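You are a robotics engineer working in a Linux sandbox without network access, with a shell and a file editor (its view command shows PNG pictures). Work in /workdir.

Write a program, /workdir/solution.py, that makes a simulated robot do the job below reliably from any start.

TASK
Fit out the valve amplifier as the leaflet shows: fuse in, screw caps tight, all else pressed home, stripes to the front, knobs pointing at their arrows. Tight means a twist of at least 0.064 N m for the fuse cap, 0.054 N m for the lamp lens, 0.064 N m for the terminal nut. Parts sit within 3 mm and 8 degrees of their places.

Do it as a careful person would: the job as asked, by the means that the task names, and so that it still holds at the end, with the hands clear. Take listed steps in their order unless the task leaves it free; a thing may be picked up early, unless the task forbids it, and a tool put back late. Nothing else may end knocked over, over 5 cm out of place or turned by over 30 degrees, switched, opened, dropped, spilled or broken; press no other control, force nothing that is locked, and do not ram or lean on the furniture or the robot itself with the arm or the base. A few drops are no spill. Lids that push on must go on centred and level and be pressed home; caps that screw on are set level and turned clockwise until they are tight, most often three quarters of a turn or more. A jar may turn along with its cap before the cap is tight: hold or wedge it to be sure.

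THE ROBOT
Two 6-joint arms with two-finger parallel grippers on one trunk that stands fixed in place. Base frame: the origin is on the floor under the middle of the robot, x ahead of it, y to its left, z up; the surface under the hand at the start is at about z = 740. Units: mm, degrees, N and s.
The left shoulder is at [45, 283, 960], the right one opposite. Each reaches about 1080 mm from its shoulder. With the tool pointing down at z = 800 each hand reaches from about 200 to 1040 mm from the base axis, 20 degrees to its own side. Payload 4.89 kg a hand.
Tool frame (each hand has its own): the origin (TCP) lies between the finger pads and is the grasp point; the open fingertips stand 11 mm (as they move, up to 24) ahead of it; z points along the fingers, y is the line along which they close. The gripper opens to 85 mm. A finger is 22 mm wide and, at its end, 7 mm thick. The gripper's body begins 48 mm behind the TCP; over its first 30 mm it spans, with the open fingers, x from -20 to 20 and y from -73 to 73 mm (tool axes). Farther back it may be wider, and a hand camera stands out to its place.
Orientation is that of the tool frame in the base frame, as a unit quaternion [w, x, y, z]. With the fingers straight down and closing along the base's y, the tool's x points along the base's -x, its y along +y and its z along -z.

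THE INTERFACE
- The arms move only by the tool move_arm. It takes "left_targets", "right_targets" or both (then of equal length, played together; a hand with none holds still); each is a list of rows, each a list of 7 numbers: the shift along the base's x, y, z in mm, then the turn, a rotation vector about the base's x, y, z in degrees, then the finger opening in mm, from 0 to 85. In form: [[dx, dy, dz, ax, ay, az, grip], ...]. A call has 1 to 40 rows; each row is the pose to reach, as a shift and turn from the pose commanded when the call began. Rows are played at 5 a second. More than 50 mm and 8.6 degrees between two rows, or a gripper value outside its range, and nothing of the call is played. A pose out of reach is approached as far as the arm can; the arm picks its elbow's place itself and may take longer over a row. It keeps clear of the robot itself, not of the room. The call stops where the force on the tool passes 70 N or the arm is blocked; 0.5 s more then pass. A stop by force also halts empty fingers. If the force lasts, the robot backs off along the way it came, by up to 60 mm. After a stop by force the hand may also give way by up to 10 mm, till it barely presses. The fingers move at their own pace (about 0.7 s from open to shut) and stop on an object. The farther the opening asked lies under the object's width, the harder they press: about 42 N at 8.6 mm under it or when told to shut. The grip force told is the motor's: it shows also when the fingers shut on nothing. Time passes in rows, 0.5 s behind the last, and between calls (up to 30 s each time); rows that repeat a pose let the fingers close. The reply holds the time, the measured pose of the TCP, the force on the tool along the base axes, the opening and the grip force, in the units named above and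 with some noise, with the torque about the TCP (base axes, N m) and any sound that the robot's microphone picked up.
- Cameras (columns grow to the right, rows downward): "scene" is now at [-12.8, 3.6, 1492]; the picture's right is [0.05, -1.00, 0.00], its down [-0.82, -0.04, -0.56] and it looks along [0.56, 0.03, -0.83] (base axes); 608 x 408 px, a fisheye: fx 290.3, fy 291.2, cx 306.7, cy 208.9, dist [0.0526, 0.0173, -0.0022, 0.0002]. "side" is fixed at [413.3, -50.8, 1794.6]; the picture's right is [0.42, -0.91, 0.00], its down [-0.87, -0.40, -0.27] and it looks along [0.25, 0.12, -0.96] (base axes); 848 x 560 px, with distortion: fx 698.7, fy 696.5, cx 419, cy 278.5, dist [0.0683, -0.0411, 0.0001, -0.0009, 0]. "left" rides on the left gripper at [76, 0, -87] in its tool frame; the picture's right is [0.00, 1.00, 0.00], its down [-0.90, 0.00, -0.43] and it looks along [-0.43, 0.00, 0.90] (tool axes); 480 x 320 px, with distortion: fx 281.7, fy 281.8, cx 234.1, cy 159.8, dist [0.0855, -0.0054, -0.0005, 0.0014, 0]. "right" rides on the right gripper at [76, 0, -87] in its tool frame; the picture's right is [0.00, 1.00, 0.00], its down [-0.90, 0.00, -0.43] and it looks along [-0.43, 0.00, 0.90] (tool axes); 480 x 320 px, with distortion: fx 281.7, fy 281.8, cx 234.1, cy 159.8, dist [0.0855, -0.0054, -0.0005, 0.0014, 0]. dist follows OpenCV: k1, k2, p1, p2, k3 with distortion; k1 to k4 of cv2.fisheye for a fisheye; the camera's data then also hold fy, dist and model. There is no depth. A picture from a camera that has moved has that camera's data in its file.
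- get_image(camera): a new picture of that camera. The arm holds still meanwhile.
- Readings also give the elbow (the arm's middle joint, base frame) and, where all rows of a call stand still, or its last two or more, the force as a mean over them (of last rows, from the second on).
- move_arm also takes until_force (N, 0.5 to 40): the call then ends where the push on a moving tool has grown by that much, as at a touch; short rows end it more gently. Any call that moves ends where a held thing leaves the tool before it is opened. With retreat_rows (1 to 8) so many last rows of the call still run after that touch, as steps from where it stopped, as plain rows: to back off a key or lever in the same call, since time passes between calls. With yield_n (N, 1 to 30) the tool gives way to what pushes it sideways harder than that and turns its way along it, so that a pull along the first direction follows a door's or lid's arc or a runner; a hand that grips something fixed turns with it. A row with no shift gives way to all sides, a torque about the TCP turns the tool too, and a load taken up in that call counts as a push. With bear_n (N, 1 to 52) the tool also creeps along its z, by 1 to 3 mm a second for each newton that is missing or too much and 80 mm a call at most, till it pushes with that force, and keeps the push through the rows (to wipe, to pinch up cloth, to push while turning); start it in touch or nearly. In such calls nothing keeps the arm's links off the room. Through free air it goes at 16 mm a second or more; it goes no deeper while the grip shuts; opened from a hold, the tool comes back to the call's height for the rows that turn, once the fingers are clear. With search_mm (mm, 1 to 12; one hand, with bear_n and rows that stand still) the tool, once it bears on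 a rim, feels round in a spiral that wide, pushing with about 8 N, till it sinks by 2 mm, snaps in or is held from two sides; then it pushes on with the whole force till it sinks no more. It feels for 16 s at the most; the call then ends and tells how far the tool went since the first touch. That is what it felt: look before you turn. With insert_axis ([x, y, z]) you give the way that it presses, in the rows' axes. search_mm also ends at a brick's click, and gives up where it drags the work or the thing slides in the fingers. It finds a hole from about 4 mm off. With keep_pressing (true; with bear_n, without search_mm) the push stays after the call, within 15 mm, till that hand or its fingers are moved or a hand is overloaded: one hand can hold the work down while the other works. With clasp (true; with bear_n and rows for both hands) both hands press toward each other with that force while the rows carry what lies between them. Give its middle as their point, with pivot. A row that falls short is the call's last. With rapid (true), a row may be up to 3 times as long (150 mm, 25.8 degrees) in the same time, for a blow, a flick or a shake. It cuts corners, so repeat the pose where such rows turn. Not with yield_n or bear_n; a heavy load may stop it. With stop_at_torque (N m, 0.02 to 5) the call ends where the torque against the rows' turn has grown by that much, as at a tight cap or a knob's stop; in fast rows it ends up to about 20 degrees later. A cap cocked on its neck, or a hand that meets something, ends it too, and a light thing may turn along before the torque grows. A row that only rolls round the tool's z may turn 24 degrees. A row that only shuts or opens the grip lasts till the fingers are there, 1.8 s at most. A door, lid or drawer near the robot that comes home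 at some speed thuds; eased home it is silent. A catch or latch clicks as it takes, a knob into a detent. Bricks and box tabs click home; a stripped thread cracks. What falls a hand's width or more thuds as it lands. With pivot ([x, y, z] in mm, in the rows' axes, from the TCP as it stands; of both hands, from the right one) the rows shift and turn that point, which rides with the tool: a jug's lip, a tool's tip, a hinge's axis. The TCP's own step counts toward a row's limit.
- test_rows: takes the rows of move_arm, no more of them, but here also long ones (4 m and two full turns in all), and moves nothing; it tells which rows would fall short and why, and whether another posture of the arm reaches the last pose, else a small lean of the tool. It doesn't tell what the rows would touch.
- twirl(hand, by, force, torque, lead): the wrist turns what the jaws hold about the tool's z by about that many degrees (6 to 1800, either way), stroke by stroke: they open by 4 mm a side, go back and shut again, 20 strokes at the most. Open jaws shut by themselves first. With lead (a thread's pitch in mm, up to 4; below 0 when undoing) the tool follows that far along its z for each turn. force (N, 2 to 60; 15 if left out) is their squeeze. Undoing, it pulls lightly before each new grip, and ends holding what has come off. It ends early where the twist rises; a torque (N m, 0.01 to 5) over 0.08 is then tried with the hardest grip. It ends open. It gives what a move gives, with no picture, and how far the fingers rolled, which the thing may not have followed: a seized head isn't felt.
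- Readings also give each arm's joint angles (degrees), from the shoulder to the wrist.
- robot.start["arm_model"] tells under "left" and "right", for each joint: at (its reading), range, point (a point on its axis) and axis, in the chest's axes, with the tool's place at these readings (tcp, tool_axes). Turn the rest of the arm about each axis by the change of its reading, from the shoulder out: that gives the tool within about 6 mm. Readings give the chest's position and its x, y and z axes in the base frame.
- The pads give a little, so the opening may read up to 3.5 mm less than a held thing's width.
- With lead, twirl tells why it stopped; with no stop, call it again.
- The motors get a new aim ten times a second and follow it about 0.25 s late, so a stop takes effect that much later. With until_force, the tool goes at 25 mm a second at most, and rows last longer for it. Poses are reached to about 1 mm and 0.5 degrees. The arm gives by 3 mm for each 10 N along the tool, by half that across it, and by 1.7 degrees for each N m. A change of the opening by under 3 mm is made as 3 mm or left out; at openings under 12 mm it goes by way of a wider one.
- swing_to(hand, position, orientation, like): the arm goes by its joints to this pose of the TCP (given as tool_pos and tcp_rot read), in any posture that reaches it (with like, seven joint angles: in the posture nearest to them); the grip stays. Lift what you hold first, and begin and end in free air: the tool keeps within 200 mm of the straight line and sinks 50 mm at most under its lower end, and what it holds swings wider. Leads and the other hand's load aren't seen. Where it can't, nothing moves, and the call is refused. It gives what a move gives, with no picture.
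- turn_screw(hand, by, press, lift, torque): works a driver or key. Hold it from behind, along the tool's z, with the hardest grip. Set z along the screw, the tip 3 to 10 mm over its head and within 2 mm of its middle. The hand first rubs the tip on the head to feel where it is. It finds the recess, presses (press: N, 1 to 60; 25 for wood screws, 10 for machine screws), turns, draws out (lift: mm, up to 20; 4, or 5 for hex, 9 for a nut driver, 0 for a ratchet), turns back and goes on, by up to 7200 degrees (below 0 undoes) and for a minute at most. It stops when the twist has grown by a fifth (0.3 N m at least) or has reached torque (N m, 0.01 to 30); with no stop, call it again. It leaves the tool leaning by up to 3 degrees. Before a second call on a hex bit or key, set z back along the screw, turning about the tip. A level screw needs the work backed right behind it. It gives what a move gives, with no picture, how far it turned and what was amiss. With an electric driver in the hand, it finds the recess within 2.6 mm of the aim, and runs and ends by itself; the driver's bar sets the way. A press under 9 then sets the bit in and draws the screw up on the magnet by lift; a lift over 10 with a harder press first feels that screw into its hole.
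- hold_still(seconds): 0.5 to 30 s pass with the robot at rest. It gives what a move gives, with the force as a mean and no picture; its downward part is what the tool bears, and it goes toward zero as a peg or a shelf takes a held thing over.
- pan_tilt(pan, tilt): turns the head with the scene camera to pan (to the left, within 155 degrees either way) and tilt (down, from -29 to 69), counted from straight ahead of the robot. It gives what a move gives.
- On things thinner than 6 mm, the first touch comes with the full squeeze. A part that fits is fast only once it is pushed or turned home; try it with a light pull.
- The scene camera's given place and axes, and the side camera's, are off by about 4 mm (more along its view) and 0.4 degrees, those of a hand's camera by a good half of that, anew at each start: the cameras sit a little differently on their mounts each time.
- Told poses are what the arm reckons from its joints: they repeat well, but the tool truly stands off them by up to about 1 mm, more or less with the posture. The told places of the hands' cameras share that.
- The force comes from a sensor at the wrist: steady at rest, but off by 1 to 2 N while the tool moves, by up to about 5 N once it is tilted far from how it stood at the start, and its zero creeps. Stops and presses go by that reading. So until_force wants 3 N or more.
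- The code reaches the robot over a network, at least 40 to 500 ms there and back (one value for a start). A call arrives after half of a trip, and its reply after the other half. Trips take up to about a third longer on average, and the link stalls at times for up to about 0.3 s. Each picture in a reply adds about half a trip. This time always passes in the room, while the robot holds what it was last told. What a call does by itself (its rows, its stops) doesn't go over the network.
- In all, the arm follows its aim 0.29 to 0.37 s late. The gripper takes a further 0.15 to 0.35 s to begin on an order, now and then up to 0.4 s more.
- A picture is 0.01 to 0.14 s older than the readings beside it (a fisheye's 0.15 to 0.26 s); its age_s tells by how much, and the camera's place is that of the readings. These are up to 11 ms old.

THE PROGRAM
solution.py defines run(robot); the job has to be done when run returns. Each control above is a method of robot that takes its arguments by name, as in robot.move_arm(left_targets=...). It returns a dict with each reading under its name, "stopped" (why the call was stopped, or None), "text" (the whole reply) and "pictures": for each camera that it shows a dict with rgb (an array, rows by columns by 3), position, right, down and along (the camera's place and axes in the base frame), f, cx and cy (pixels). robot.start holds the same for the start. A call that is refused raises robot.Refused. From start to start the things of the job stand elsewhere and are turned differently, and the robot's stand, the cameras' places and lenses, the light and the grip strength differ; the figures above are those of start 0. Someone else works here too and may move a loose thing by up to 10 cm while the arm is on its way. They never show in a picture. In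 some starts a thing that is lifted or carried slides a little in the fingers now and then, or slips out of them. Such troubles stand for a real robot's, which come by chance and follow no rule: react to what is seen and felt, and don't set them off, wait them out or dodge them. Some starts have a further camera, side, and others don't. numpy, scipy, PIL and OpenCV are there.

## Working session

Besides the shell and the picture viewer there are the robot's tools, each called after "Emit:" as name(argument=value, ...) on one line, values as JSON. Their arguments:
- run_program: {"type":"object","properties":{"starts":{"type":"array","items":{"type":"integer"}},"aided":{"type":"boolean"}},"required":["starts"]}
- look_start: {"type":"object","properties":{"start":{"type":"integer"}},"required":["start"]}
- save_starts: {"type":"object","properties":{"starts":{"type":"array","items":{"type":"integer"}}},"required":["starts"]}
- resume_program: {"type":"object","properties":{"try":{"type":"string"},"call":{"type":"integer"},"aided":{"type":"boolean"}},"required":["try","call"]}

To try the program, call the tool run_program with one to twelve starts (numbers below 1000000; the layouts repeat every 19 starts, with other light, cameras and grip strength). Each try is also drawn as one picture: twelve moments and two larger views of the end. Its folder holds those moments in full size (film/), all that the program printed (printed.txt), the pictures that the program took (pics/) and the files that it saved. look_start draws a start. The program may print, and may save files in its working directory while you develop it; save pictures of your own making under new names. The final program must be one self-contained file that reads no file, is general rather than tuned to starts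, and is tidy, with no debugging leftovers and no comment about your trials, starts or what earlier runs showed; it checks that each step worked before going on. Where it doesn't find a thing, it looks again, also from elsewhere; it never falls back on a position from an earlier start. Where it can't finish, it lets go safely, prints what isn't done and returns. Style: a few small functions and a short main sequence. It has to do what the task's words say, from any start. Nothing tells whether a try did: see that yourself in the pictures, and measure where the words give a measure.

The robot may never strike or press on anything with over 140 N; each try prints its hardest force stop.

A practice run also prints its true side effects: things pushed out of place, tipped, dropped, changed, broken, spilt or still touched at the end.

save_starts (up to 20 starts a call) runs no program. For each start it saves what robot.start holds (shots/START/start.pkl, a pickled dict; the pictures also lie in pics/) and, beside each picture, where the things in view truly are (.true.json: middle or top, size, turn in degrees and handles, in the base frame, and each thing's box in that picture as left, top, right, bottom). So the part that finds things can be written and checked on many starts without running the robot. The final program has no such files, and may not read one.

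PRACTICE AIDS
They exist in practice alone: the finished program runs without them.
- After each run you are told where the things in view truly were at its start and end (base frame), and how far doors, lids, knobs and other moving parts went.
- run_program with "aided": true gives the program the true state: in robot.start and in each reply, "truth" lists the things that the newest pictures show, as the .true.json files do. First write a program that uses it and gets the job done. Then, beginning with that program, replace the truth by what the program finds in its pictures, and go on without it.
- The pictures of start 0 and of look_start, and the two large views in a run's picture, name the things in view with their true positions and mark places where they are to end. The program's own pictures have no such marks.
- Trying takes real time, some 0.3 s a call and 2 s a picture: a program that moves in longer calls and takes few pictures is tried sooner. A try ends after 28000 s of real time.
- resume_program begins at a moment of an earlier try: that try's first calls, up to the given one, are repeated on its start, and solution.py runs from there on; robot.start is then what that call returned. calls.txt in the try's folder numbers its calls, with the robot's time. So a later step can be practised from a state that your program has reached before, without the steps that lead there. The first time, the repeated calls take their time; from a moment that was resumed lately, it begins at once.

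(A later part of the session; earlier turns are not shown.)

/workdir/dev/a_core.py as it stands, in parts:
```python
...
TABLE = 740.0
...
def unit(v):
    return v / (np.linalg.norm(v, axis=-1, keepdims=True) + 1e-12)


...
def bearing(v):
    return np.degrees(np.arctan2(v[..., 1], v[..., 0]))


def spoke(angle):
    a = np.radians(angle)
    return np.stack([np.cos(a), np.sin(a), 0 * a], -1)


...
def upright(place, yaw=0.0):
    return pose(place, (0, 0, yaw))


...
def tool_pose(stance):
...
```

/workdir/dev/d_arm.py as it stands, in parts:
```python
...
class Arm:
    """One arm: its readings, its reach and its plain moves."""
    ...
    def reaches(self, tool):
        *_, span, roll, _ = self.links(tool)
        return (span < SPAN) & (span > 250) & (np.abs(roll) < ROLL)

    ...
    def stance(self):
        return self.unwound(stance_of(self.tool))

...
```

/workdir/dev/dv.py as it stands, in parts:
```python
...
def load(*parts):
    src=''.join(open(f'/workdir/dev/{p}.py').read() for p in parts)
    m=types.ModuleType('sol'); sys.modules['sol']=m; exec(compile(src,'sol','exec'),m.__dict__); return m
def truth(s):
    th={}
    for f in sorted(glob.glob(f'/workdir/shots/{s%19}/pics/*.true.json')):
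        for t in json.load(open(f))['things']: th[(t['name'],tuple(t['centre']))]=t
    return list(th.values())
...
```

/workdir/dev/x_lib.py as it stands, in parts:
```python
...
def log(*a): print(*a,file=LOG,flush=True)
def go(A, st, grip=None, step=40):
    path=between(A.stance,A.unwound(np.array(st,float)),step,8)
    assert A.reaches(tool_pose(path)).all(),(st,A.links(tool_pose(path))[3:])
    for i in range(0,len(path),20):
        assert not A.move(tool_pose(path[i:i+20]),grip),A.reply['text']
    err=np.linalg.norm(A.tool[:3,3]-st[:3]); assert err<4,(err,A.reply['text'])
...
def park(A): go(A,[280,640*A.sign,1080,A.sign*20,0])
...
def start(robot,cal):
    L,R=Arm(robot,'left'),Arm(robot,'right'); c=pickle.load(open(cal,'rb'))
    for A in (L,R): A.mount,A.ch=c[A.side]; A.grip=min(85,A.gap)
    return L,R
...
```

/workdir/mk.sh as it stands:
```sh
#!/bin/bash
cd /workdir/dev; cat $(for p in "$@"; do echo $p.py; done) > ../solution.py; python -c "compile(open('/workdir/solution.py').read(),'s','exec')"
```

```bash
cd /workdir && cat > dev/x_h.py <<'E'


def run(robot):
    L,R=Arm(robot,'left'),Arm(robot,'right')
    tr={}
    def add(t):
        for x in t: tr[x['name'],tuple(x['centre'])]=x
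    add(robot.start['truth'])
    def pic(A,name):
        r=A.robot.get_image(camera=A.side); p=r['pictures'][A.side]; add(r.get('truth',[]))
        p.update(tool=A.tool,gap=A.gap,side=A.side); pickle.dump(p,open(name+'.pkl','wb'))
    ch=[t for t in tr.values() if t['name']=='amplifier chassis'][0]
    ch=upright([*ch['centre'][:2],TABLE],ch['yaw'])
    park(L);park(R)
    for A in (L,R):
        s=A.sign
        sts=[(430,y,0) for y in (437,312,187,62)]+[(660,y,0) for y in (62,187,312,437)]+[(850,350,-90),(830,110,-100),(850,150,80)]
        for i,(x,y,h) in enumerate(sts):
            st=np.array([x,y*s,1010,h*s,0.])
            while not A.reaches(tool_pose(st)): st[:2]+=10*unit(A.shoulder[:2]-st[:2])
            go(A,st); pic(A,f's_{A.side}{i:02d}'); log(A.side,st)
        out=bearing(ch[:3,3]-A.shoulder)
        for i,(h,lean,sx) in enumerate([(130,-25,0),(90,0,0),(0,0,50),(0,20,-50),(-90,0,0),(-130,-25,0)]):
            st=np.array([ch[0,3],ch[1,3],930,out+h*s,lean]); st[:3]+=ch[:3,0]*sx-spoke(st[3])*(lean*3+20)
            while not A.reaches(tool_pose(st)): st[:2]+=10*unit(A.shoulder[:2]-st[:2])
            if i==0:
                hi=st+[0,0,60,0,0]
                while not A.reaches(tool_pose(hi)): hi[:2]+=10*unit(A.shoulder[:2]-st[:2])
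                go(A,[600,s*150,1010,A.stance[3],0]); go(A,hi)
            go(A,st); pic(A,f'c_{A.side}{i}')
        go(A,[550,s*150,1050,0,0]); park(A)
    json.dump(list(tr.values()),open('truth.json','w'))
E
./mk.sh a_core b_solid c_things d_arm x_lib x_h
```

```text
(no output)
```

Emit:
run_program(starts=[19,21,22,23,24,25,26,27,28,29], aided=true)

```text
start 19: the program ran to its end; ended at 108 s after 82 calls; force stops 0; side effects: none; picture: runs/016_start19/film.png
truly, at the start (base frame, mm): amplifier chassis middle [644.0, 51.0, 793.0], turned -106.0 degrees; cartridge fuse middle [595.0, 334.0, 760.0], turned 90.0 degrees; output valve middle [805.0, 266.0, 807.0], turned 90.0 degrees; output valve middle [805.0, 334.0, 807.0], turned 90.0 degrees; rectifier valve middle [735.0, 266.0, 796.0], turned 90.0 degrees; driver valve middle [595.0, 266.0, 780.0], turned 90.0 degrees; driver valve middle [665.0, 266.0, 780.0], turned 90.0 degrees; filter capacitor middle [807.0, 73.0, 754.0], turned 50.0 degrees; filter capacitor middle [506.0, 273.0, 754.0], turned 125.0 degrees; screening can middle [923.0, -148.0, 755.0], turned 147.0 degrees; screening can middle [606.0, -193.0, 755.0], turned -46.0 degrees; pointer knob middle [803.0, -140.0, 748.0], turned 160.0 degrees; pointer knob middle [691.0, -284.0, 748.0], turned -111.0 degrees; pointer knob middle [804.0, -208.0, 748.0], turned -62.0 degrees; fuse cap middle [751.0, -163.0, 753.0], turned -111.0 degrees; lamp lens middle [831.0, -46.0, 749.0], turned 180.0 degrees
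truly, at the end (base frame, mm): amplifier chassis middle [644.0, 51.0, 793.0], turned -106.0 degrees; cartridge fuse middle [595.0, 334.0, 760.0], turned 90.0 degrees; output valve middle [805.0, 266.0, 807.0], turned 90.0 degrees; output valve middle [805.0, 334.0, 807.0], turned 90.0 degrees; rectifier valve middle [735.0, 266.0, 796.0], turned 90.0 degrees; driver valve middle [595.0, 266.0, 780.0], turned 90.0 degrees; driver valve middle [665.0, 266.0, 780.0], turned 90.0 degrees; filter capacitor middle [807.0, 73.0, 754.0], turned 50.0 degrees; filter capacitor middle [506.0, 273.0, 754.0], turned 125.0 degrees; screening can middle [923.0, -148.0, 755.0], turned 147.0 degrees; screening can middle [606.0, -193.0, 755.0], turned -46.0 degrees; pointer knob middle [803.0, -140.0, 748.0], turned 160.0 degrees; pointer knob middle [691.0, -284.0, 748.0], turned -111.0 degrees; pointer knob middle [804.0, -208.0, 748.0], turned -62.0 degrees; fuse cap middle [751.0, -163.0, 753.0], turned -111.0 degrees; lamp lens middle [831.0, -46.0, 749.0], turned 180.0 degrees

start 21: the program ran to its end; ended at 125 s after 81 calls; force stops 0; side effects: none; picture: runs/016_start21/film.png
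truly, at the start (base frame, mm): amplifier chassis middle [690.0, -105.0, 793.0], turned -90.0 degrees; cartridge fuse middle [545.0, 184.0, 760.0], turned 90.0 degrees; output valve middle [755.0, 116.0, 807.0], turned 90.0 degrees; output valve middle [755.0, 184.0, 807.0], turned 90.0 degrees; rectifier valve middle [685.0, 116.0, 796.0], turned 90.0 degrees; driver valve middle [545.0, 116.0, 780.0], turned 90.0 degrees; driver valve middle [615.0, 116.0, 780.0], turned 90.0 degrees; filter capacitor middle [924.0, 172.0, 754.0], turned 172.0 degrees; filter capacitor middle [517.0, 37.0, 754.0], turned -111.0 degrees; screening can middle [810.0, -188.0, 755.0], turned -127.0 degrees; screening can middle [529.0, -293.0, 755.0], turned -131.0 degrees; pointer knob middle [672.0, -302.0, 748.0], turned 53.0 degrees; pointer knob middle [685.0, -353.0, 748.0], turned -122.0 degrees; pointer knob middle [609.0, -314.0, 748.0], turned -92.0 degrees; fuse cap middle [640.0, -421.0, 753.0], turned -61.0 degrees; lamp lens middle [527.0, -61.0, 749.0], turned -36.0 degrees
truly, at the end (base frame, mm): amplifier chassis middle [690.0, -105.0, 793.0], turned -90.0 degrees; cartridge fuse middle [545.0, 184.0, 760.0], turned 90.0 degrees; output valve middle [755.0, 116.0, 807.0], turned 90.0 degrees; output valve middle [755.0, 184.0, 807.0], turned 90.0 degrees; rectifier valve middle [685.0, 116.0, 796.0], turned 90.0 degrees; driver valve middle [545.0, 116.0, 780.0], turned 90.0 degrees; driver valve middle [615.0, 116.0, 780.0], turned 90.0 degrees; filter capacitor middle [924.0, 172.0, 754.0], turned 172.0 degrees; filter capacitor middle [517.0, 37.0, 754.0], turned -111.0 degrees; screening can middle [810.0, -188.0, 755.0], turned -127.0 degrees; screening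 can middle [529.0, -293.0, 755.0], turned -131.0 degrees; pointer knob middle [672.0, -302.0, 748.0], turned 53.0 degrees; pointer knob middle [685.0, -353.0, 748.0], turned -122.0 degrees; pointer knob middle [609.0, -314.0, 748.0], turned -92.0 degrees; fuse cap middle [640.0, -421.0, 753.0], turned -61.0 degrees; lamp lens middle [527.0, -61.0, 749.0], turned -36.0 degrees

start 22: the program ran to its end; ended at 121 s after 82 calls; force stops 0; side effects: none; picture: runs/016_start22/film.png
truly, at the start (base frame, mm): amplifier chassis middle [640.0, 95.0, 793.0], turned -90.0 degrees; cartridge fuse middle [462.0, 373.0, 760.0], turned 91.0 degrees; output valve middle [673.0, 308.0, 807.0], turned 91.0 degrees; output valve middle [672.0, 376.0, 807.0], turned 91.0 degrees; rectifier valve middle [603.0, 307.0, 796.0], turned 91.0 degrees; driver valve middle [463.0, 305.0, 780.0], turned 91.0 degrees; driver valve middle [533.0, 306.0, 780.0], turned 91.0 degrees; filter capacitor middle [494.0, 216.0, 754.0], turned -177.0 degrees; filter capacitor middle [827.0, 356.0, 754.0], turned -41.0 degrees; screening can middle [415.0, -157.0, 755.0], turned -67.0 degrees; screening can middle [518.0, -256.0, 755.0], turned 153.0 degrees; pointer knob middle [664.0, -114.0, 748.0], turned -102.0 degrees; pointer knob middle [766.0, -187.0, 748.0], turned -118.0 degrees; pointer knob middle [681.0, -159.0, 748.0], turned -71.0 degrees; fuse cap middle [608.0, -113.0, 749.0], turned -124.0 degrees; lamp lens middle [494.0, -67.0, 749.0], turned -86.0 degrees
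truly, at the end (base frame, mm): amplifier chassis middle [640.0, 95.0, 793.0], turned -90.0 degrees; cartridge fuse middle [462.0, 373.0, 760.0], turned 91.0 degrees; output valve middle [673.0, 308.0, 807.0], turned 91.0 degrees; output valve middle [672.0, 376.0, 807.0], turned 91.0 degrees; rectifier valve middle [603.0, 307.0, 796.0], turned 91.0 degrees; driver valve middle [463.0, 305.0, 780.0], turned 91.0 degrees; driver valve middle [533.0, 306.0, 780.0], turned 91.0 degrees; filter capacitor middle [494.0, 216.0, 754.0], turned -177.0 degrees; filter capacitor middle [827.0, 356.0, 754.0], turned -41.0 degrees; screening can middle [415.0, -157.0, 755.0], turned -67.0 degrees; screening can middle [518.0, -256.0, 755.0], turned 153.0 degrees; pointer knob middle [664.0, -114.0, 748.0], turned -102.0 degrees; pointer knob middle [766.0, -187.0, 748.0], turned -118.0 degrees; pointer knob middle [681.0, -159.0, 748.0], turned -71.0 degrees; fuse cap middle [608.0, -113.0, 749.0], turned -124.0 degrees; lamp lens middle [494.0, -67.0, 749.0], turned -86.0 degrees

start 23: the program ran to its end; ended at 143 s after 82 calls; force stops 0; side effects: none; picture: runs/016_start23/film.png
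truly, at the start (base frame, mm): amplifier chassis middle [640.0, 95.0, 793.0], turned -90.0 degrees; cartridge fuse middle [496.0, 373.0, 760.0], turned 87.0 degrees; output valve middle [703.0, 295.0, 807.0], turned 87.0 degrees; output valve middle [706.0, 363.0, 807.0], turned 87.0 degrees; rectifier valve middle [633.0, 298.0, 796.0], turned 87.0 degrees; driver valve middle [493.0, 305.0, 780.0], turned 87.0 degrees; driver valve middle [563.0, 301.0, 780.0], turned 87.0 degrees; filter capacitor middle [413.0, 366.0, 754.0], turned 163.0 degrees; filter capacitor middle [473.0, 75.0, 754.0], turned -73.0 degrees; screening can middle [508.0, -114.0, 755.0], turned -87.0 degrees; screening can middle [443.0, -88.0, 755.0], turned -104.0 degrees; pointer knob middle [636.0, -97.0, 748.0], turned 56.0 degrees; pointer knob middle [696.0, -179.0, 748.0], turned -102.0 degrees; pointer knob middle [590.0, -136.0, 748.0], turned -106.0 degrees; fuse cap middle [499.0, -178.0, 753.0], turned -104.0 degrees; lamp lens middle [687.0, -137.0, 749.0], turned -94.0 degrees
truly, at the end (base frame, mm): amplifier chassis middle [640.0, 95.0, 793.0], turned -90.0 degrees; cartridge fuse middle [496.0, 373.0, 760.0], turned 87.0 degrees; output valve middle [703.0, 295.0, 807.0], turned 87.0 degrees; output valve middle [706.0, 363.0, 807.0], turned 87.0 degrees; rectifier valve middle [633.0, 298.0, 796.0], turned 87.0 degrees; driver valve middle [493.0, 305.0, 780.0], turned 87.0 degrees; driver valve middle [563.0, 301.0, 780.0], turned 87.0 degrees; filter capacitor middle [413.0, 366.0, 754.0], turned 163.0 degrees; filter capacitor middle [473.0, 75.0, 754.0], turned -73.0 degrees; screening can middle [508.0, -114.0, 755.0], turned -87.0 degrees; screening can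 middle [443.0, -88.0, 755.0], turned -104.0 degrees; pointer knob middle [636.0, -97.0, 748.0], turned 56.0 degrees; pointer knob middle [696.0, -179.0, 748.0], turned -102.0 degrees; pointer knob middle [590.0, -136.0, 748.0], turned -106.0 degrees; fuse cap middle [499.0, -178.0, 753.0], turned -104.0 degrees; lamp lens middle [687.0, -137.0, 749.0], turned -94.0 degrees

start 24: the program ran to its end; ended at 149 s after 81 calls; force stops 0; side effects: none; picture: runs/016_start24/film.png
truly, at the start (base frame, mm): amplifier chassis middle [690.0, 95.0, 793.0], turned -90.0 degrees; cartridge fuse middle [584.0, 384.0, 760.0], turned 90.0 degrees; output valve middle [794.0, 316.0, 807.0], turned 90.0 degrees; output valve middle [794.0, 384.0, 807.0], turned 90.0 degrees; rectifier valve middle [724.0, 316.0, 796.0], turned 90.0 degrees; driver valve middle [584.0, 316.0, 780.0], turned 90.0 degrees; driver valve middle [654.0, 316.0, 780.0], turned 90.0 degrees; filter capacitor middle [478.0, 327.0, 754.0], turned 27.0 degrees; filter capacitor middle [479.0, 191.0, 754.0], turned 43.0 degrees; screening can middle [629.0, -265.0, 755.0], turned 71.0 degrees; screening can middle [761.0, -130.0, 755.0], turned 87.0 degrees; pointer knob middle [699.0, -85.0, 748.0], turned -92.0 degrees; pointer knob middle [706.0, -152.0, 748.0], turned -92.0 degrees; pointer knob middle [664.0, -156.0, 748.0], turned -91.0 degrees; fuse cap middle [557.0, -191.0, 753.0], turned -99.0 degrees; lamp lens middle [616.0, -124.0, 749.0], turned -53.0 degrees
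truly, at the end (base frame, mm): amplifier chassis middle [690.0, 95.0, 793.0], turned -90.0 degrees; cartridge fuse middle [584.0, 384.0, 760.0], turned 90.0 degrees; output valve middle [794.0, 316.0, 807.0], turned 90.0 degrees; output valve middle [794.0, 384.0, 807.0], turned 90.0 degrees; rectifier valve middle [724.0, 316.0, 796.0], turned 90.0 degrees; driver valve middle [584.0, 316.0, 780.0], turned 90.0 degrees; driver valve middle [654.0, 316.0, 780.0], turned 90.0 degrees; filter capacitor middle [478.0, 327.0, 754.0], turned 27.0 degrees; filter capacitor middle [479.0, 191.0, 754.0], turned 43.0 degrees; screening can middle [629.0, -265.0, 755.0], turned 71.0 degrees; screening can middle [761.0, -130.0, 755.0], turned 87.0 degrees; pointer knob middle [699.0, -85.0, 748.0], turned -92.0 degrees; pointer knob middle [706.0, -152.0, 748.0], turned -92.0 degrees; pointer knob middle [664.0, -156.0, 748.0], turned -91.0 degrees; fuse cap middle [557.0, -191.0, 753.0], turned -99.0 degrees; lamp lens middle [616.0, -124.0, 749.0], turned -53.0 degrees

start 25: the program ran to its end; ended at 115 s after 81 calls; force stops 0; side effects: none; picture: runs/016_start25/film.png
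truly, at the start (base frame, mm): amplifier chassis middle [765.0, -103.0, 793.0], turned -172.0 degrees; cartridge fuse middle [631.0, 180.0, 760.0], turned 90.0 degrees; output valve middle [842.0, 114.0, 807.0], turned 90.0 degrees; output valve middle [841.0, 182.0, 807.0], turned 90.0 degrees; rectifier valve middle [772.0, 113.0, 796.0], turned 90.0 degrees; driver valve middle [632.0, 112.0, 780.0], turned 90.0 degrees; driver valve middle [702.0, 113.0, 780.0], turned 90.0 degrees; filter capacitor middle [974.0, 192.0, 754.0], turned 94.0 degrees; filter capacitor middle [562.0, -31.0, 754.0], turned 36.0 degrees; screening can middle [588.0, -263.0, 755.0], turned -39.0 degrees; screening can middle [854.0, -328.0, 755.0], turned 77.0 degrees; pointer knob middle [692.0, -247.0, 748.0], turned -61.0 degrees; pointer knob middle [927.0, -352.0, 748.0], turned -67.0 degrees; pointer knob middle [788.0, -354.0, 748.0], turned -60.0 degrees; fuse cap middle [747.0, -448.0, 749.0], turned 84.0 degrees; lamp lens middle [576.0, -348.0, 749.0], turned 44.0 degrees
truly, at the end (base frame, mm): amplifier chassis middle [765.0, -103.0, 793.0], turned -172.0 degrees; cartridge fuse middle [631.0, 180.0, 760.0], turned 90.0 degrees; output valve middle [842.0, 114.0, 807.0], turned 90.0 degrees; output valve middle [841.0, 182.0, 807.0], turned 90.0 degrees; rectifier valve middle [772.0, 113.0, 796.0], turned 90.0 degrees; driver valve middle [632.0, 112.0, 780.0], turned 90.0 degrees; driver valve middle [702.0, 113.0, 780.0], turned 90.0 degrees; filter capacitor middle [974.0, 192.0, 754.0], turned 94.0 degrees; filter capacitor middle [562.0, -31.0, 754.0], turned 36.0 degrees; screening can middle [588.0, -263.0, 755.0], turned -39.0 degrees; screening can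 middle [854.0, -328.0, 755.0], turned 77.0 degrees; pointer knob middle [692.0, -247.0, 748.0], turned -61.0 degrees; pointer knob middle [927.0, -352.0, 748.0], turned -67.0 degrees; pointer knob middle [788.0, -354.0, 748.0], turned -60.0 degrees; fuse cap middle [747.0, -448.0, 749.0], turned 84.0 degrees; lamp lens middle [576.0, -348.0, 749.0], turned 44.0 degrees

start 26: the program ran to its end; ended at 115 s after 81 calls; force stops 0; side effects: none; picture: runs/016_start26/film.png
truly, at the start (base frame, mm): amplifier chassis middle [690.0, 95.0, 793.0], turned -90.0 degrees; cartridge fuse middle [565.0, 368.0, 760.0], turned 88.0 degrees; output valve middle [772.0, 291.0, 807.0], turned 88.0 degrees; output valve middle [775.0, 359.0, 807.0], turned 88.0 degrees; rectifier valve middle [702.0, 294.0, 796.0], turned 88.0 degrees; driver valve middle [563.0, 300.0, 780.0], turned 88.0 degrees; driver valve middle [632.0, 297.0, 780.0], turned 88.0 degrees; filter capacitor middle [478.0, 357.0, 754.0], turned 129.0 degrees; filter capacitor middle [485.0, 44.0, 754.0], turned -180.0 degrees; screening can middle [783.0, -158.0, 755.0], turned -13.0 degrees; screening can middle [545.0, -290.0, 755.0], turned 139.0 degrees; pointer knob middle [705.0, -124.0, 748.0], turned -110.0 degrees; pointer knob middle [560.0, -138.0, 748.0], turned 105.0 degrees; pointer knob middle [556.0, -11.0, 748.0], turned -102.0 degrees; fuse cap middle [545.0, -189.0, 753.0], turned -74.0 degrees; lamp lens middle [547.0, 32.0, 749.0], turned -38.0 degrees
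truly, at the end (base frame, mm): amplifier chassis middle [690.0, 95.0, 793.0], turned -90.0 degrees; cartridge fuse middle [565.0, 368.0, 760.0], turned 88.0 degrees; output valve middle [772.0, 291.0, 807.0], turned 88.0 degrees; output valve middle [775.0, 359.0, 807.0], turned 88.0 degrees; rectifier valve middle [702.0, 294.0, 796.0], turned 88.0 degrees; driver valve middle [563.0, 300.0, 780.0], turned 88.0 degrees; driver valve middle [632.0, 297.0, 780.0], turned 88.0 degrees; filter capacitor middle [478.0, 357.0, 754.0], turned 129.0 degrees; filter capacitor middle [485.0, 44.0, 754.0], turned -180.0 degrees; screening can middle [783.0, -158.0, 755.0], turned -13.0 degrees; screening can middle [545.0, -290.0, 755.0], turned 139.0 degrees; pointer knob middle [705.0, -124.0, 748.0], turned -110.0 degrees; pointer knob middle [560.0, -138.0, 748.0], turned 105.0 degrees; pointer knob middle [556.0, -11.0, 748.0], turned -102.0 degrees; fuse cap middle [545.0, -189.0, 753.0], turned -74.0 degrees; lamp lens middle [547.0, 32.0, 749.0], turned -38.0 degrees

start 27: the program ran to its end; ended at 120 s after 82 calls; force stops 0; side effects: none; picture: runs/016_start27/film.png
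truly, at the start (base frame, mm): amplifier chassis middle [645.0, 0.0, 793.0], turned -159.0 degrees; cartridge fuse middle [545.0, 284.0, 760.0], turned 90.0 degrees; output valve middle [755.0, 216.0, 807.0], turned 90.0 degrees; output valve middle [755.0, 284.0, 807.0], turned 90.0 degrees; rectifier valve middle [685.0, 216.0, 796.0], turned 90.0 degrees; driver valve middle [545.0, 216.0, 780.0], turned 90.0 degrees; driver valve middle [615.0, 216.0, 780.0], turned 90.0 degrees; filter capacitor middle [549.0, 165.0, 754.0], turned -100.0 degrees; filter capacitor middle [624.0, 170.0, 753.0], turned -90.0 degrees; screening can middle [530.0, -252.0, 755.0], turned 18.0 degrees; screening can middle [788.0, -246.0, 755.0], turned -117.0 degrees; pointer knob middle [780.0, -172.0, 748.0], turned 147.0 degrees; pointer knob middle [733.0, -170.0, 748.0], turned -93.0 degrees; pointer knob middle [714.0, -255.0, 748.0], turned -97.0 degrees; fuse cap middle [591.0, -212.0, 753.0], turned -103.0 degrees; lamp lens middle [551.0, -193.0, 749.0], turned -21.0 degrees
truly, at the end (base frame, mm): amplifier chassis middle [645.0, 0.0, 793.0], turned -159.0 degrees; cartridge fuse middle [545.0, 284.0, 760.0], turned 90.0 degrees; output valve middle [755.0, 216.0, 807.0], turned 90.0 degrees; output valve middle [755.0, 284.0, 807.0], turned 90.0 degrees; rectifier valve middle [685.0, 216.0, 796.0], turned 90.0 degrees; driver valve middle [545.0, 216.0, 780.0], turned 90.0 degrees; driver valve middle [615.0, 216.0, 780.0], turned 90.0 degrees; filter capacitor middle [549.0, 165.0, 754.0], turned -100.0 degrees; filter capacitor middle [624.0, 170.0, 753.0], turned -90.0 degrees; screening can middle [530.0, -252.0, 755.0], turned 18.0 degrees; screening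 can middle [788.0, -246.0, 755.0], turned -117.0 degrees; pointer knob middle [780.0, -172.0, 748.0], turned 147.0 degrees; pointer knob middle [733.0, -170.0, 748.0], turned -93.0 degrees; pointer knob middle [714.0, -255.0, 748.0], turned -97.0 degrees; fuse cap middle [591.0, -212.0, 753.0], turned -103.0 degrees; lamp lens middle [551.0, -193.0, 749.0], turned -21.0 degrees

start 28: the program ran to its end; ended at 123 s after 82 calls; force stops 0; side effects: none; picture: runs/016_start28/film.png
truly, at the start (base frame, mm): amplifier chassis middle [562.0, 34.0, 793.0], turned -157.0 degrees; cartridge fuse middle [485.0, 318.0, 760.0], turned 89.0 degrees; output valve middle [694.0, 247.0, 807.0], turned 89.0 degrees; output valve middle [695.0, 315.0, 807.0], turned 89.0 degrees; rectifier valve middle [624.0, 248.0, 796.0], turned 89.0 degrees; driver valve middle [484.0, 250.0, 780.0], turned 89.0 degrees; driver valve middle [554.0, 249.0, 780.0], turned 89.0 degrees; filter capacitor middle [437.0, 214.0, 753.0], turned -128.0 degrees; filter capacitor middle [767.0, 308.0, 754.0], turned 0.0 degrees; screening can middle [716.0, -233.0, 755.0], turned -175.0 degrees; screening can middle [524.0, -320.0, 755.0], turned 129.0 degrees; pointer knob middle [640.0, -178.0, 748.0], turned 21.0 degrees; pointer knob middle [633.0, -237.0, 748.0], turned -88.0 degrees; pointer knob middle [528.0, -194.0, 748.0], turned 130.0 degrees; fuse cap middle [535.0, -140.0, 753.0], turned -85.0 degrees; lamp lens middle [763.0, -57.0, 749.0], turned -158.0 degrees
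truly, at the end (base frame, mm): amplifier chassis middle [562.0, 34.0, 793.0], turned -157.0 degrees; cartridge fuse middle [485.0, 318.0, 760.0], turned 89.0 degrees; output valve middle [694.0, 247.0, 807.0], turned 89.0 degrees; output valve middle [695.0, 315.0, 807.0], turned 89.0 degrees; rectifier valve middle [624.0, 248.0, 796.0], turned 89.0 degrees; driver valve middle [484.0, 250.0, 780.0], turned 89.0 degrees; driver valve middle [554.0, 249.0, 780.0], turned 89.0 degrees; filter capacitor middle [437.0, 214.0, 753.0], turned -128.0 degrees; filter capacitor middle [767.0, 308.0, 754.0], turned 0.0 degrees; screening can middle [716.0, -233.0, 755.0], turned -175.0 degrees; screening can middle [524.0, -320.0, 755.0], turned 129.0 degrees; pointer knob middle [640.0, -178.0, 748.0], turned 21.0 degrees; pointer knob middle [633.0, -237.0, 748.0], turned -88.0 degrees; pointer knob middle [528.0, -194.0, 748.0], turned 130.0 degrees; fuse cap middle [535.0, -140.0, 753.0], turned -85.0 degrees; lamp lens middle [763.0, -57.0, 749.0], turned -158.0 degrees

start 29: the program ran to its end; ended at 124 s after 82 calls; force stops 0; side effects: none; picture: runs/016_start29/film.png
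truly, at the start (base frame, mm): amplifier chassis middle [640.0, -55.0, 793.0], turned -90.0 degrees; cartridge fuse middle [495.0, 234.0, 760.0], turned 90.0 degrees; output valve middle [705.0, 166.0, 807.0], turned 90.0 degrees; output valve middle [705.0, 234.0, 807.0], turned 90.0 degrees; rectifier valve middle [635.0, 166.0, 796.0], turned 90.0 degrees; driver valve middle [495.0, 166.0, 780.0], turned 90.0 degrees; driver valve middle [565.0, 166.0, 780.0], turned 90.0 degrees; filter capacitor middle [459.0, -7.0, 754.0], turned -151.0 degrees; filter capacitor middle [490.0, 71.0, 754.0], turned -44.0 degrees; screening can middle [457.0, -132.0, 755.0], turned -174.0 degrees; screening can middle [495.0, -249.0, 755.0], turned -139.0 degrees; pointer knob middle [713.0, -278.0, 748.0], turned -84.0 degrees; pointer knob middle [667.0, -287.0, 748.0], turned -93.0 degrees; pointer knob middle [556.0, -255.0, 748.0], turned -88.0 degrees; fuse cap middle [498.0, -374.0, 749.0], turned 80.0 degrees; lamp lens middle [766.0, -165.0, 749.0], turned -67.0 degrees
truly, at the end (base frame, mm): amplifier chassis middle [640.0, -55.0, 793.0], turned -90.0 degrees; cartridge fuse middle [495.0, 234.0, 760.0], turned 90.0 degrees; output valve middle [705.0, 166.0, 807.0], turned 90.0 degrees; output valve middle [705.0, 234.0, 807.0], turned 90.0 degrees; rectifier valve middle [635.0, 166.0, 796.0], turned 90.0 degrees; driver valve middle [495.0, 166.0, 780.0], turned 90.0 degrees; driver valve middle [565.0, 166.0, 780.0], turned 90.0 degrees; filter capacitor middle [459.0, -7.0, 754.0], turned -151.0 degrees; filter capacitor middle [490.0, 71.0, 754.0], turned -44.0 degrees; screening can middle [457.0, -132.0, 755.0], turned -174.0 degrees; screening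 can middle [495.0, -249.0, 755.0], turned -139.0 degrees; pointer knob middle [713.0, -278.0, 748.0], turned -84.0 degrees; pointer knob middle [667.0, -287.0, 748.0], turned -93.0 degrees; pointer knob middle [556.0, -255.0, 748.0], turned -88.0 degrees; fuse cap middle [498.0, -374.0, 749.0], turned 80.0 degrees; lamp lens middle [766.0, -165.0, 749.0], turned -67.0 degrees
```

Emit:
run_program(starts=[32,33,34,35,37], aided=true)

```text
start 32: the program ran to its end; ended at 133 s after 82 calls; force stops 0; side effects: none; picture: runs/017_start32/film.png
truly, at the start (base frame, mm): amplifier chassis middle [740.0, 45.0, 793.0], turned -90.0 degrees; cartridge fuse middle [629.0, 325.0, 760.0], turned 91.0 degrees; output valve middle [839.0, 259.0, 807.0], turned 91.0 degrees; output valve middle [839.0, 327.0, 807.0], turned 91.0 degrees; rectifier valve middle [769.0, 258.0, 796.0], turned 91.0 degrees; driver valve middle [630.0, 257.0, 780.0], turned 91.0 degrees; driver valve middle [699.0, 258.0, 780.0], turned 91.0 degrees; filter capacitor middle [557.0, 135.0, 754.0], turned -102.0 degrees; filter capacitor middle [542.0, 311.0, 754.0], turned 122.0 degrees; screening can middle [624.0, -171.0, 755.0], turned -98.0 degrees; screening can middle [570.0, 43.0, 755.0], turned 143.0 degrees; pointer knob middle [743.0, -184.0, 748.0], turned -159.0 degrees; pointer knob middle [747.0, -231.0, 748.0], turned -83.0 degrees; pointer knob middle [578.0, -111.0, 748.0], turned -93.0 degrees; fuse cap middle [757.0, -141.0, 753.0], turned -121.0 degrees; lamp lens middle [802.0, -165.0, 749.0], turned -85.0 degrees
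truly, at the end (base frame, mm): amplifier chassis middle [740.0, 45.0, 793.0], turned -90.0 degrees; output valve middle [839.0, 259.0, 807.0], turned 91.0 degrees; output valve middle [839.0, 327.0, 807.0], turned 91.0 degrees; rectifier valve middle [769.0, 258.0, 796.0], turned 91.0 degrees; driver valve middle [630.0, 257.0, 780.0], turned 91.0 degrees; driver valve middle [699.0, 258.0, 780.0], turned 91.0 degrees; filter capacitor middle [557.0, 135.0, 754.0], turned -102.0 degrees; filter capacitor middle [542.0, 311.0, 754.0], turned 122.0 degrees; screening can middle [624.0, -171.0, 755.0], turned -98.0 degrees; screening can middle [570.0, 43.0, 755.0], turned 143.0 degrees; pointer knob middle [743.0, -184.0, 748.0], turned -159.0 degrees; pointer knob middle [747.0, -231.0, 748.0], turned -83.0 degrees; pointer knob middle [578.0, -111.0, 748.0], turned -93.0 degrees; fuse cap middle [757.0, -141.0, 753.0], turned -121.0 degrees; lamp lens middle [802.0, -165.0, 749.0], turned -85.0 degrees; terminal nut middle [691.0, -171.0, 748.0], turned -74.0 degrees

start 33: the program ran to its end; ended at 112 s after 82 calls; force stops 0; side effects: none; picture: runs/017_start33/film.png
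truly, at the start (base frame, mm): amplifier chassis middle [711.0, 57.0, 793.0], turned 99.0 degrees; cartridge fuse middle [545.0, 334.0, 760.0], turned 90.0 degrees; output valve middle [755.0, 266.0, 807.0], turned 90.0 degrees; output valve middle [755.0, 334.0, 807.0], turned 90.0 degrees; rectifier valve middle [685.0, 266.0, 796.0], turned 90.0 degrees; driver valve middle [545.0, 266.0, 780.0], turned 90.0 degrees; driver valve middle [615.0, 266.0, 780.0], turned 90.0 degrees; filter capacitor middle [479.0, 98.0, 754.0], turned 22.0 degrees; filter capacitor middle [491.0, 233.0, 754.0], turned 24.0 degrees; screening can middle [618.0, -324.0, 755.0], turned -136.0 degrees; screening can middle [523.0, -133.0, 755.0], turned -123.0 degrees; pointer knob middle [809.0, -150.0, 748.0], turned -101.0 degrees; pointer knob middle [672.0, -196.0, 748.0], turned 175.0 degrees; pointer knob middle [676.0, -138.0, 748.0], turned -85.0 degrees; fuse cap middle [499.0, -227.0, 753.0], turned -63.0 degrees; lamp lens middle [526.0, -19.0, 749.0], turned -78.0 degrees
truly, at the end (base frame, mm): amplifier chassis middle [711.0, 57.0, 793.0], turned 99.0 degrees; cartridge fuse middle [545.0, 334.0, 760.0], turned 90.0 degrees; output valve middle [755.0, 266.0, 807.0], turned 90.0 degrees; output valve middle [755.0, 334.0, 807.0], turned 90.0 degrees; rectifier valve middle [685.0, 266.0, 796.0], turned 90.0 degrees; driver valve middle [545.0, 266.0, 780.0], turned 90.0 degrees; driver valve middle [615.0, 266.0, 780.0], turned 90.0 degrees; filter capacitor middle [479.0, 98.0, 754.0], turned 22.0 degrees; filter capacitor middle [491.0, 233.0, 754.0], turned 24.0 degrees; screening can middle [618.0, -324.0, 755.0], turned -136.0 degrees; screening can middle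 [523.0, -133.0, 755.0], turned -123.0 degrees; pointer knob middle [809.0, -150.0, 748.0], turned -101.0 degrees; pointer knob middle [672.0, -196.0, 748.0], turned 175.0 degrees; pointer knob middle [676.0, -138.0, 748.0], turned -85.0 degrees; fuse cap middle [499.0, -227.0, 753.0], turned -63.0 degrees; lamp lens middle [526.0, -19.0, 749.0], turned -78.0 degrees

start 34: the program ran to its end; ended at 118 s after 82 calls; force stops 0; side effects: none; picture: runs/017_start34/film.png
truly, at the start (base frame, mm): amplifier chassis middle [618.0, -34.0, 793.0], turned -2.0 degrees; output valve middle [705.0, 166.0, 807.0], turned 90.0 degrees; output valve middle [705.0, 234.0, 807.0], turned 90.0 degrees; rectifier valve middle [635.0, 166.0, 796.0], turned 90.0 degrees; driver valve middle [495.0, 166.0, 780.0], turned 90.0 degrees; driver valve middle [565.0, 166.0, 780.0], turned 90.0 degrees; filter capacitor middle [687.0, 100.0, 754.0], turned -120.0 degrees; filter capacitor middle [436.0, 177.0, 754.0], turned 175.0 degrees; screening can middle [588.0, -174.0, 755.0], turned -4.0 degrees; screening can middle [540.0, -420.0, 755.0], turned -3.0 degrees; pointer knob middle [723.0, -187.0, 748.0], turned -153.0 degrees; pointer knob middle [747.0, -250.0, 748.0], turned -23.0 degrees; pointer knob middle [577.0, -225.0, 748.0], turned -99.0 degrees; fuse cap middle [510.0, -318.0, 749.0], turned -160.0 degrees; lamp lens middle [621.0, -315.0, 749.0], turned -96.0 degrees; terminal nut middle [408.0, -7.0, 748.0], turned -7.0 degrees
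truly, at the end (base frame, mm): amplifier chassis middle [618.0, -34.0, 793.0], turned -2.0 degrees; output valve middle [705.0, 166.0, 807.0], turned 90.0 degrees; output valve middle [705.0, 234.0, 807.0], turned 90.0 degrees; rectifier valve middle [635.0, 166.0, 796.0], turned 90.0 degrees; driver valve middle [495.0, 166.0, 780.0], turned 90.0 degrees; driver valve middle [565.0, 166.0, 780.0], turned 90.0 degrees; filter capacitor middle [687.0, 100.0, 754.0], turned -120.0 degrees; filter capacitor middle [436.0, 177.0, 754.0], turned 175.0 degrees; screening can middle [588.0, -174.0, 755.0], turned -4.0 degrees; screening can middle [540.0, -420.0, 755.0], turned -3.0 degrees; pointer knob middle [723.0, -187.0, 748.0], turned -153.0 degrees; pointer knob middle [747.0, -250.0, 748.0], turned -23.0 degrees; pointer knob middle [577.0, -225.0, 748.0], turned -99.0 degrees; fuse cap middle [510.0, -318.0, 749.0], turned -160.0 degrees; lamp lens middle [621.0, -315.0, 749.0], turned -96.0 degrees; terminal nut middle [408.0, -7.0, 748.0], turned -7.0 degrees

start 35: the program ran to its end; ended at 114 s after 81 calls; force stops 0; side effects: none; picture: runs/017_start35/film.png
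truly, at the start (base frame, mm): amplifier chassis middle [777.0, 58.0, 793.0], turned 96.0 degrees; cartridge fuse middle [595.0, 334.0, 760.0], turned 90.0 degrees; output valve middle [805.0, 266.0, 807.0], turned 90.0 degrees; output valve middle [805.0, 334.0, 807.0], turned 90.0 degrees; rectifier valve middle [735.0, 266.0, 796.0], turned 90.0 degrees; driver valve middle [595.0, 266.0, 780.0], turned 90.0 degrees; driver valve middle [665.0, 266.0, 780.0], turned 90.0 degrees; filter capacitor middle [573.0, 4.0, 754.0], turned 27.0 degrees; filter capacitor middle [933.0, 331.0, 754.0], turned -141.0 degrees; screening can middle [591.0, -238.0, 755.0], turned -54.0 degrees; screening can middle [921.0, -227.0, 755.0], turned -4.0 degrees; pointer knob middle [729.0, -186.0, 748.0], turned -73.0 degrees; pointer knob middle [842.0, -238.0, 748.0], turned -80.0 degrees; pointer knob middle [560.0, -144.0, 748.0], turned -57.0 degrees; fuse cap middle [738.0, -129.0, 753.0], turned -121.0 degrees; lamp lens middle [632.0, 83.0, 749.0], turned 122.0 degrees
truly, at the end (base frame, mm): amplifier chassis middle [777.0, 58.0, 793.0], turned 96.0 degrees; cartridge fuse middle [595.0, 334.0, 760.0], turned 90.0 degrees; output valve middle [805.0, 266.0, 807.0], turned 90.0 degrees; output valve middle [805.0, 334.0, 807.0], turned 90.0 degrees; rectifier valve middle [735.0, 266.0, 796.0], turned 90.0 degrees; driver valve middle [595.0, 266.0, 780.0], turned 90.0 degrees; driver valve middle [665.0, 266.0, 780.0], turned 90.0 degrees; filter capacitor middle [573.0, 4.0, 754.0], turned 27.0 degrees; filter capacitor middle [933.0, 331.0, 754.0], turned -141.0 degrees; screening can middle [591.0, -238.0, 755.0], turned -54.0 degrees; screening can middle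 [921.0, -227.0, 755.0], turned -4.0 degrees; pointer knob middle [729.0, -186.0, 748.0], turned -73.0 degrees; pointer knob middle [842.0, -238.0, 748.0], turned -80.0 degrees; pointer knob middle [560.0, -144.0, 748.0], turned -57.0 degrees; fuse cap middle [738.0, -129.0, 753.0], turned -121.0 degrees; lamp lens middle [632.0, 83.0, 749.0], turned 122.0 degrees

start 37: the program ran to its end; ended at 140 s after 82 calls; force stops 0; side effects: none; picture: runs/017_start37/film.png
truly, at the start (base frame, mm): amplifier chassis middle [744.0, 53.0, 793.0], turned 8.0 degrees; cartridge fuse middle [645.0, 284.0, 760.0], turned 90.0 degrees; output valve middle [855.0, 216.0, 807.0], turned 90.0 degrees; output valve middle [855.0, 284.0, 807.0], turned 90.0 degrees; rectifier valve middle [785.0, 216.0, 796.0], turned 90.0 degrees; driver valve middle [645.0, 216.0, 780.0], turned 90.0 degrees; driver valve middle [715.0, 216.0, 780.0], turned 90.0 degrees; filter capacitor middle [785.0, 284.0, 781.0], turned 90.0 degrees; filter capacitor middle [561.0, 218.0, 754.0], turned 99.0 degrees; screening can middle [655.0, -172.0, 755.0], turned 68.0 degrees; screening can middle [785.0, -130.0, 755.0], turned -107.0 degrees; pointer knob middle [905.0, -224.0, 748.0], turned -88.0 degrees; pointer knob middle [776.0, -247.0, 748.0], turned -73.0 degrees; pointer knob middle [702.0, -243.0, 748.0], turned -77.0 degrees; fuse cap middle [801.0, -191.0, 753.0], turned -65.0 degrees; lamp lens middle [863.0, -186.0, 749.0], turned -88.0 degrees
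truly, at the end (base frame, mm): amplifier chassis middle [744.0, 53.0, 793.0], turned 8.0 degrees; cartridge fuse middle [645.0, 284.0, 760.0], turned 90.0 degrees; output valve middle [855.0, 216.0, 807.0], turned 90.0 degrees; output valve middle [855.0, 284.0, 807.0], turned 90.0 degrees; rectifier valve middle [785.0, 216.0, 796.0], turned 90.0 degrees; driver valve middle [645.0, 216.0, 780.0], turned 90.0 degrees; driver valve middle [715.0, 216.0, 780.0], turned 90.0 degrees; filter capacitor middle [785.0, 284.0, 781.0], turned 90.0 degrees; filter capacitor middle [561.0, 218.0, 754.0], turned 99.0 degrees; screening can middle [655.0, -172.0, 755.0], turned 68.0 degrees; screening can middle [785.0, -130.0, 755.0], turned -107.0 degrees; pointer knob middle [905.0, -224.0, 748.0], turned -88.0 degrees; pointer knob middle [776.0, -247.0, 748.0], turned -73.0 degrees; pointer knob middle [702.0, -243.0, 748.0], turned -77.0 degrees; fuse cap middle [801.0, -191.0, 753.0], turned -65.0 degrees; lamp lens middle [863.0, -186.0, 749.0], turned -88.0 degrees
```

```bash
cd /workdir
python - <<'E'
import json,glob
for f in sorted(glob.glob('/workdir/runs/01[67]_*/truth.json')):
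    t=json.load(open(f)); print(f.split('/')[3],len(t),[(x['name'],x['centre'],x['tilt']) for x in t if 'nut' in x['name']], sorted({x['name'] for x in t}) if '19' in f else '')
E
cat runs/016_start19/log.txt | tr '\n' ' '
```

```text
016_start19 16 [] ['amplifier chassis', 'cartridge fuse', 'driver valve', 'filter capacitor', 'fuse cap', 'lamp lens', 'output valve', 'pointer knob', 'rectifier valve', 'screening can']
016_start21 16 [] 
016_start22 16 [] 
016_start23 16 [] 
016_start24 16 [] 
016_start25 16 [] 
016_start26 16 [] 
016_start27 16 [] 
016_start28 16 [] 
016_start29 16 [] 
017_start32 17 [('terminal nut', [691.0, -171.0, 748.0], 0)] 
017_start33 16 [] 
017_start34 17 [('terminal nut', [408.0, -7.0, 748.0], 0)] 
017_start35 16 [] 
017_start37 16 [] 
left [ 430.  437. 1010.    0.    0.] left [ 430.  312. 1010.    0.    0.] left [ 430.  187. 1010.    0.    0.] left [ 430.   62. 1010.    0.    0.] left [ 660.   62. 1010.    0.    0.] left [ 660.  187. 1010.    0.    0.] left [ 660.  312. 1010.    0.    0.] left [ 660.  437. 1010.    0.    0.] left [ 850.  350. 1010.  -90.    0.] left [ 830.  110. 1010. -100.    0.] left [ 850.  150. 1010.   80.    0.] right [ 430. -437. 1010.    0.    0.] right [ 430. -312. 1010.    0.    0.] right [ 430. -187. 1010.    0.    0.] right [ 430.  -62. 1010.    0.    0.] right [ 660.  -62. 1010.    0.    0.] right [ 660. -187. 1010.    0.    0.] right [ 660. -312. 1010.    0.    0.] right [ 660. -437. 1010.    0.    0.] right [ 850. -350. 1010.   90.    0.] right [ 830. -110. 1010.  100.    0.] right [ 850. -150. 1010.  -80.    0.] 
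```

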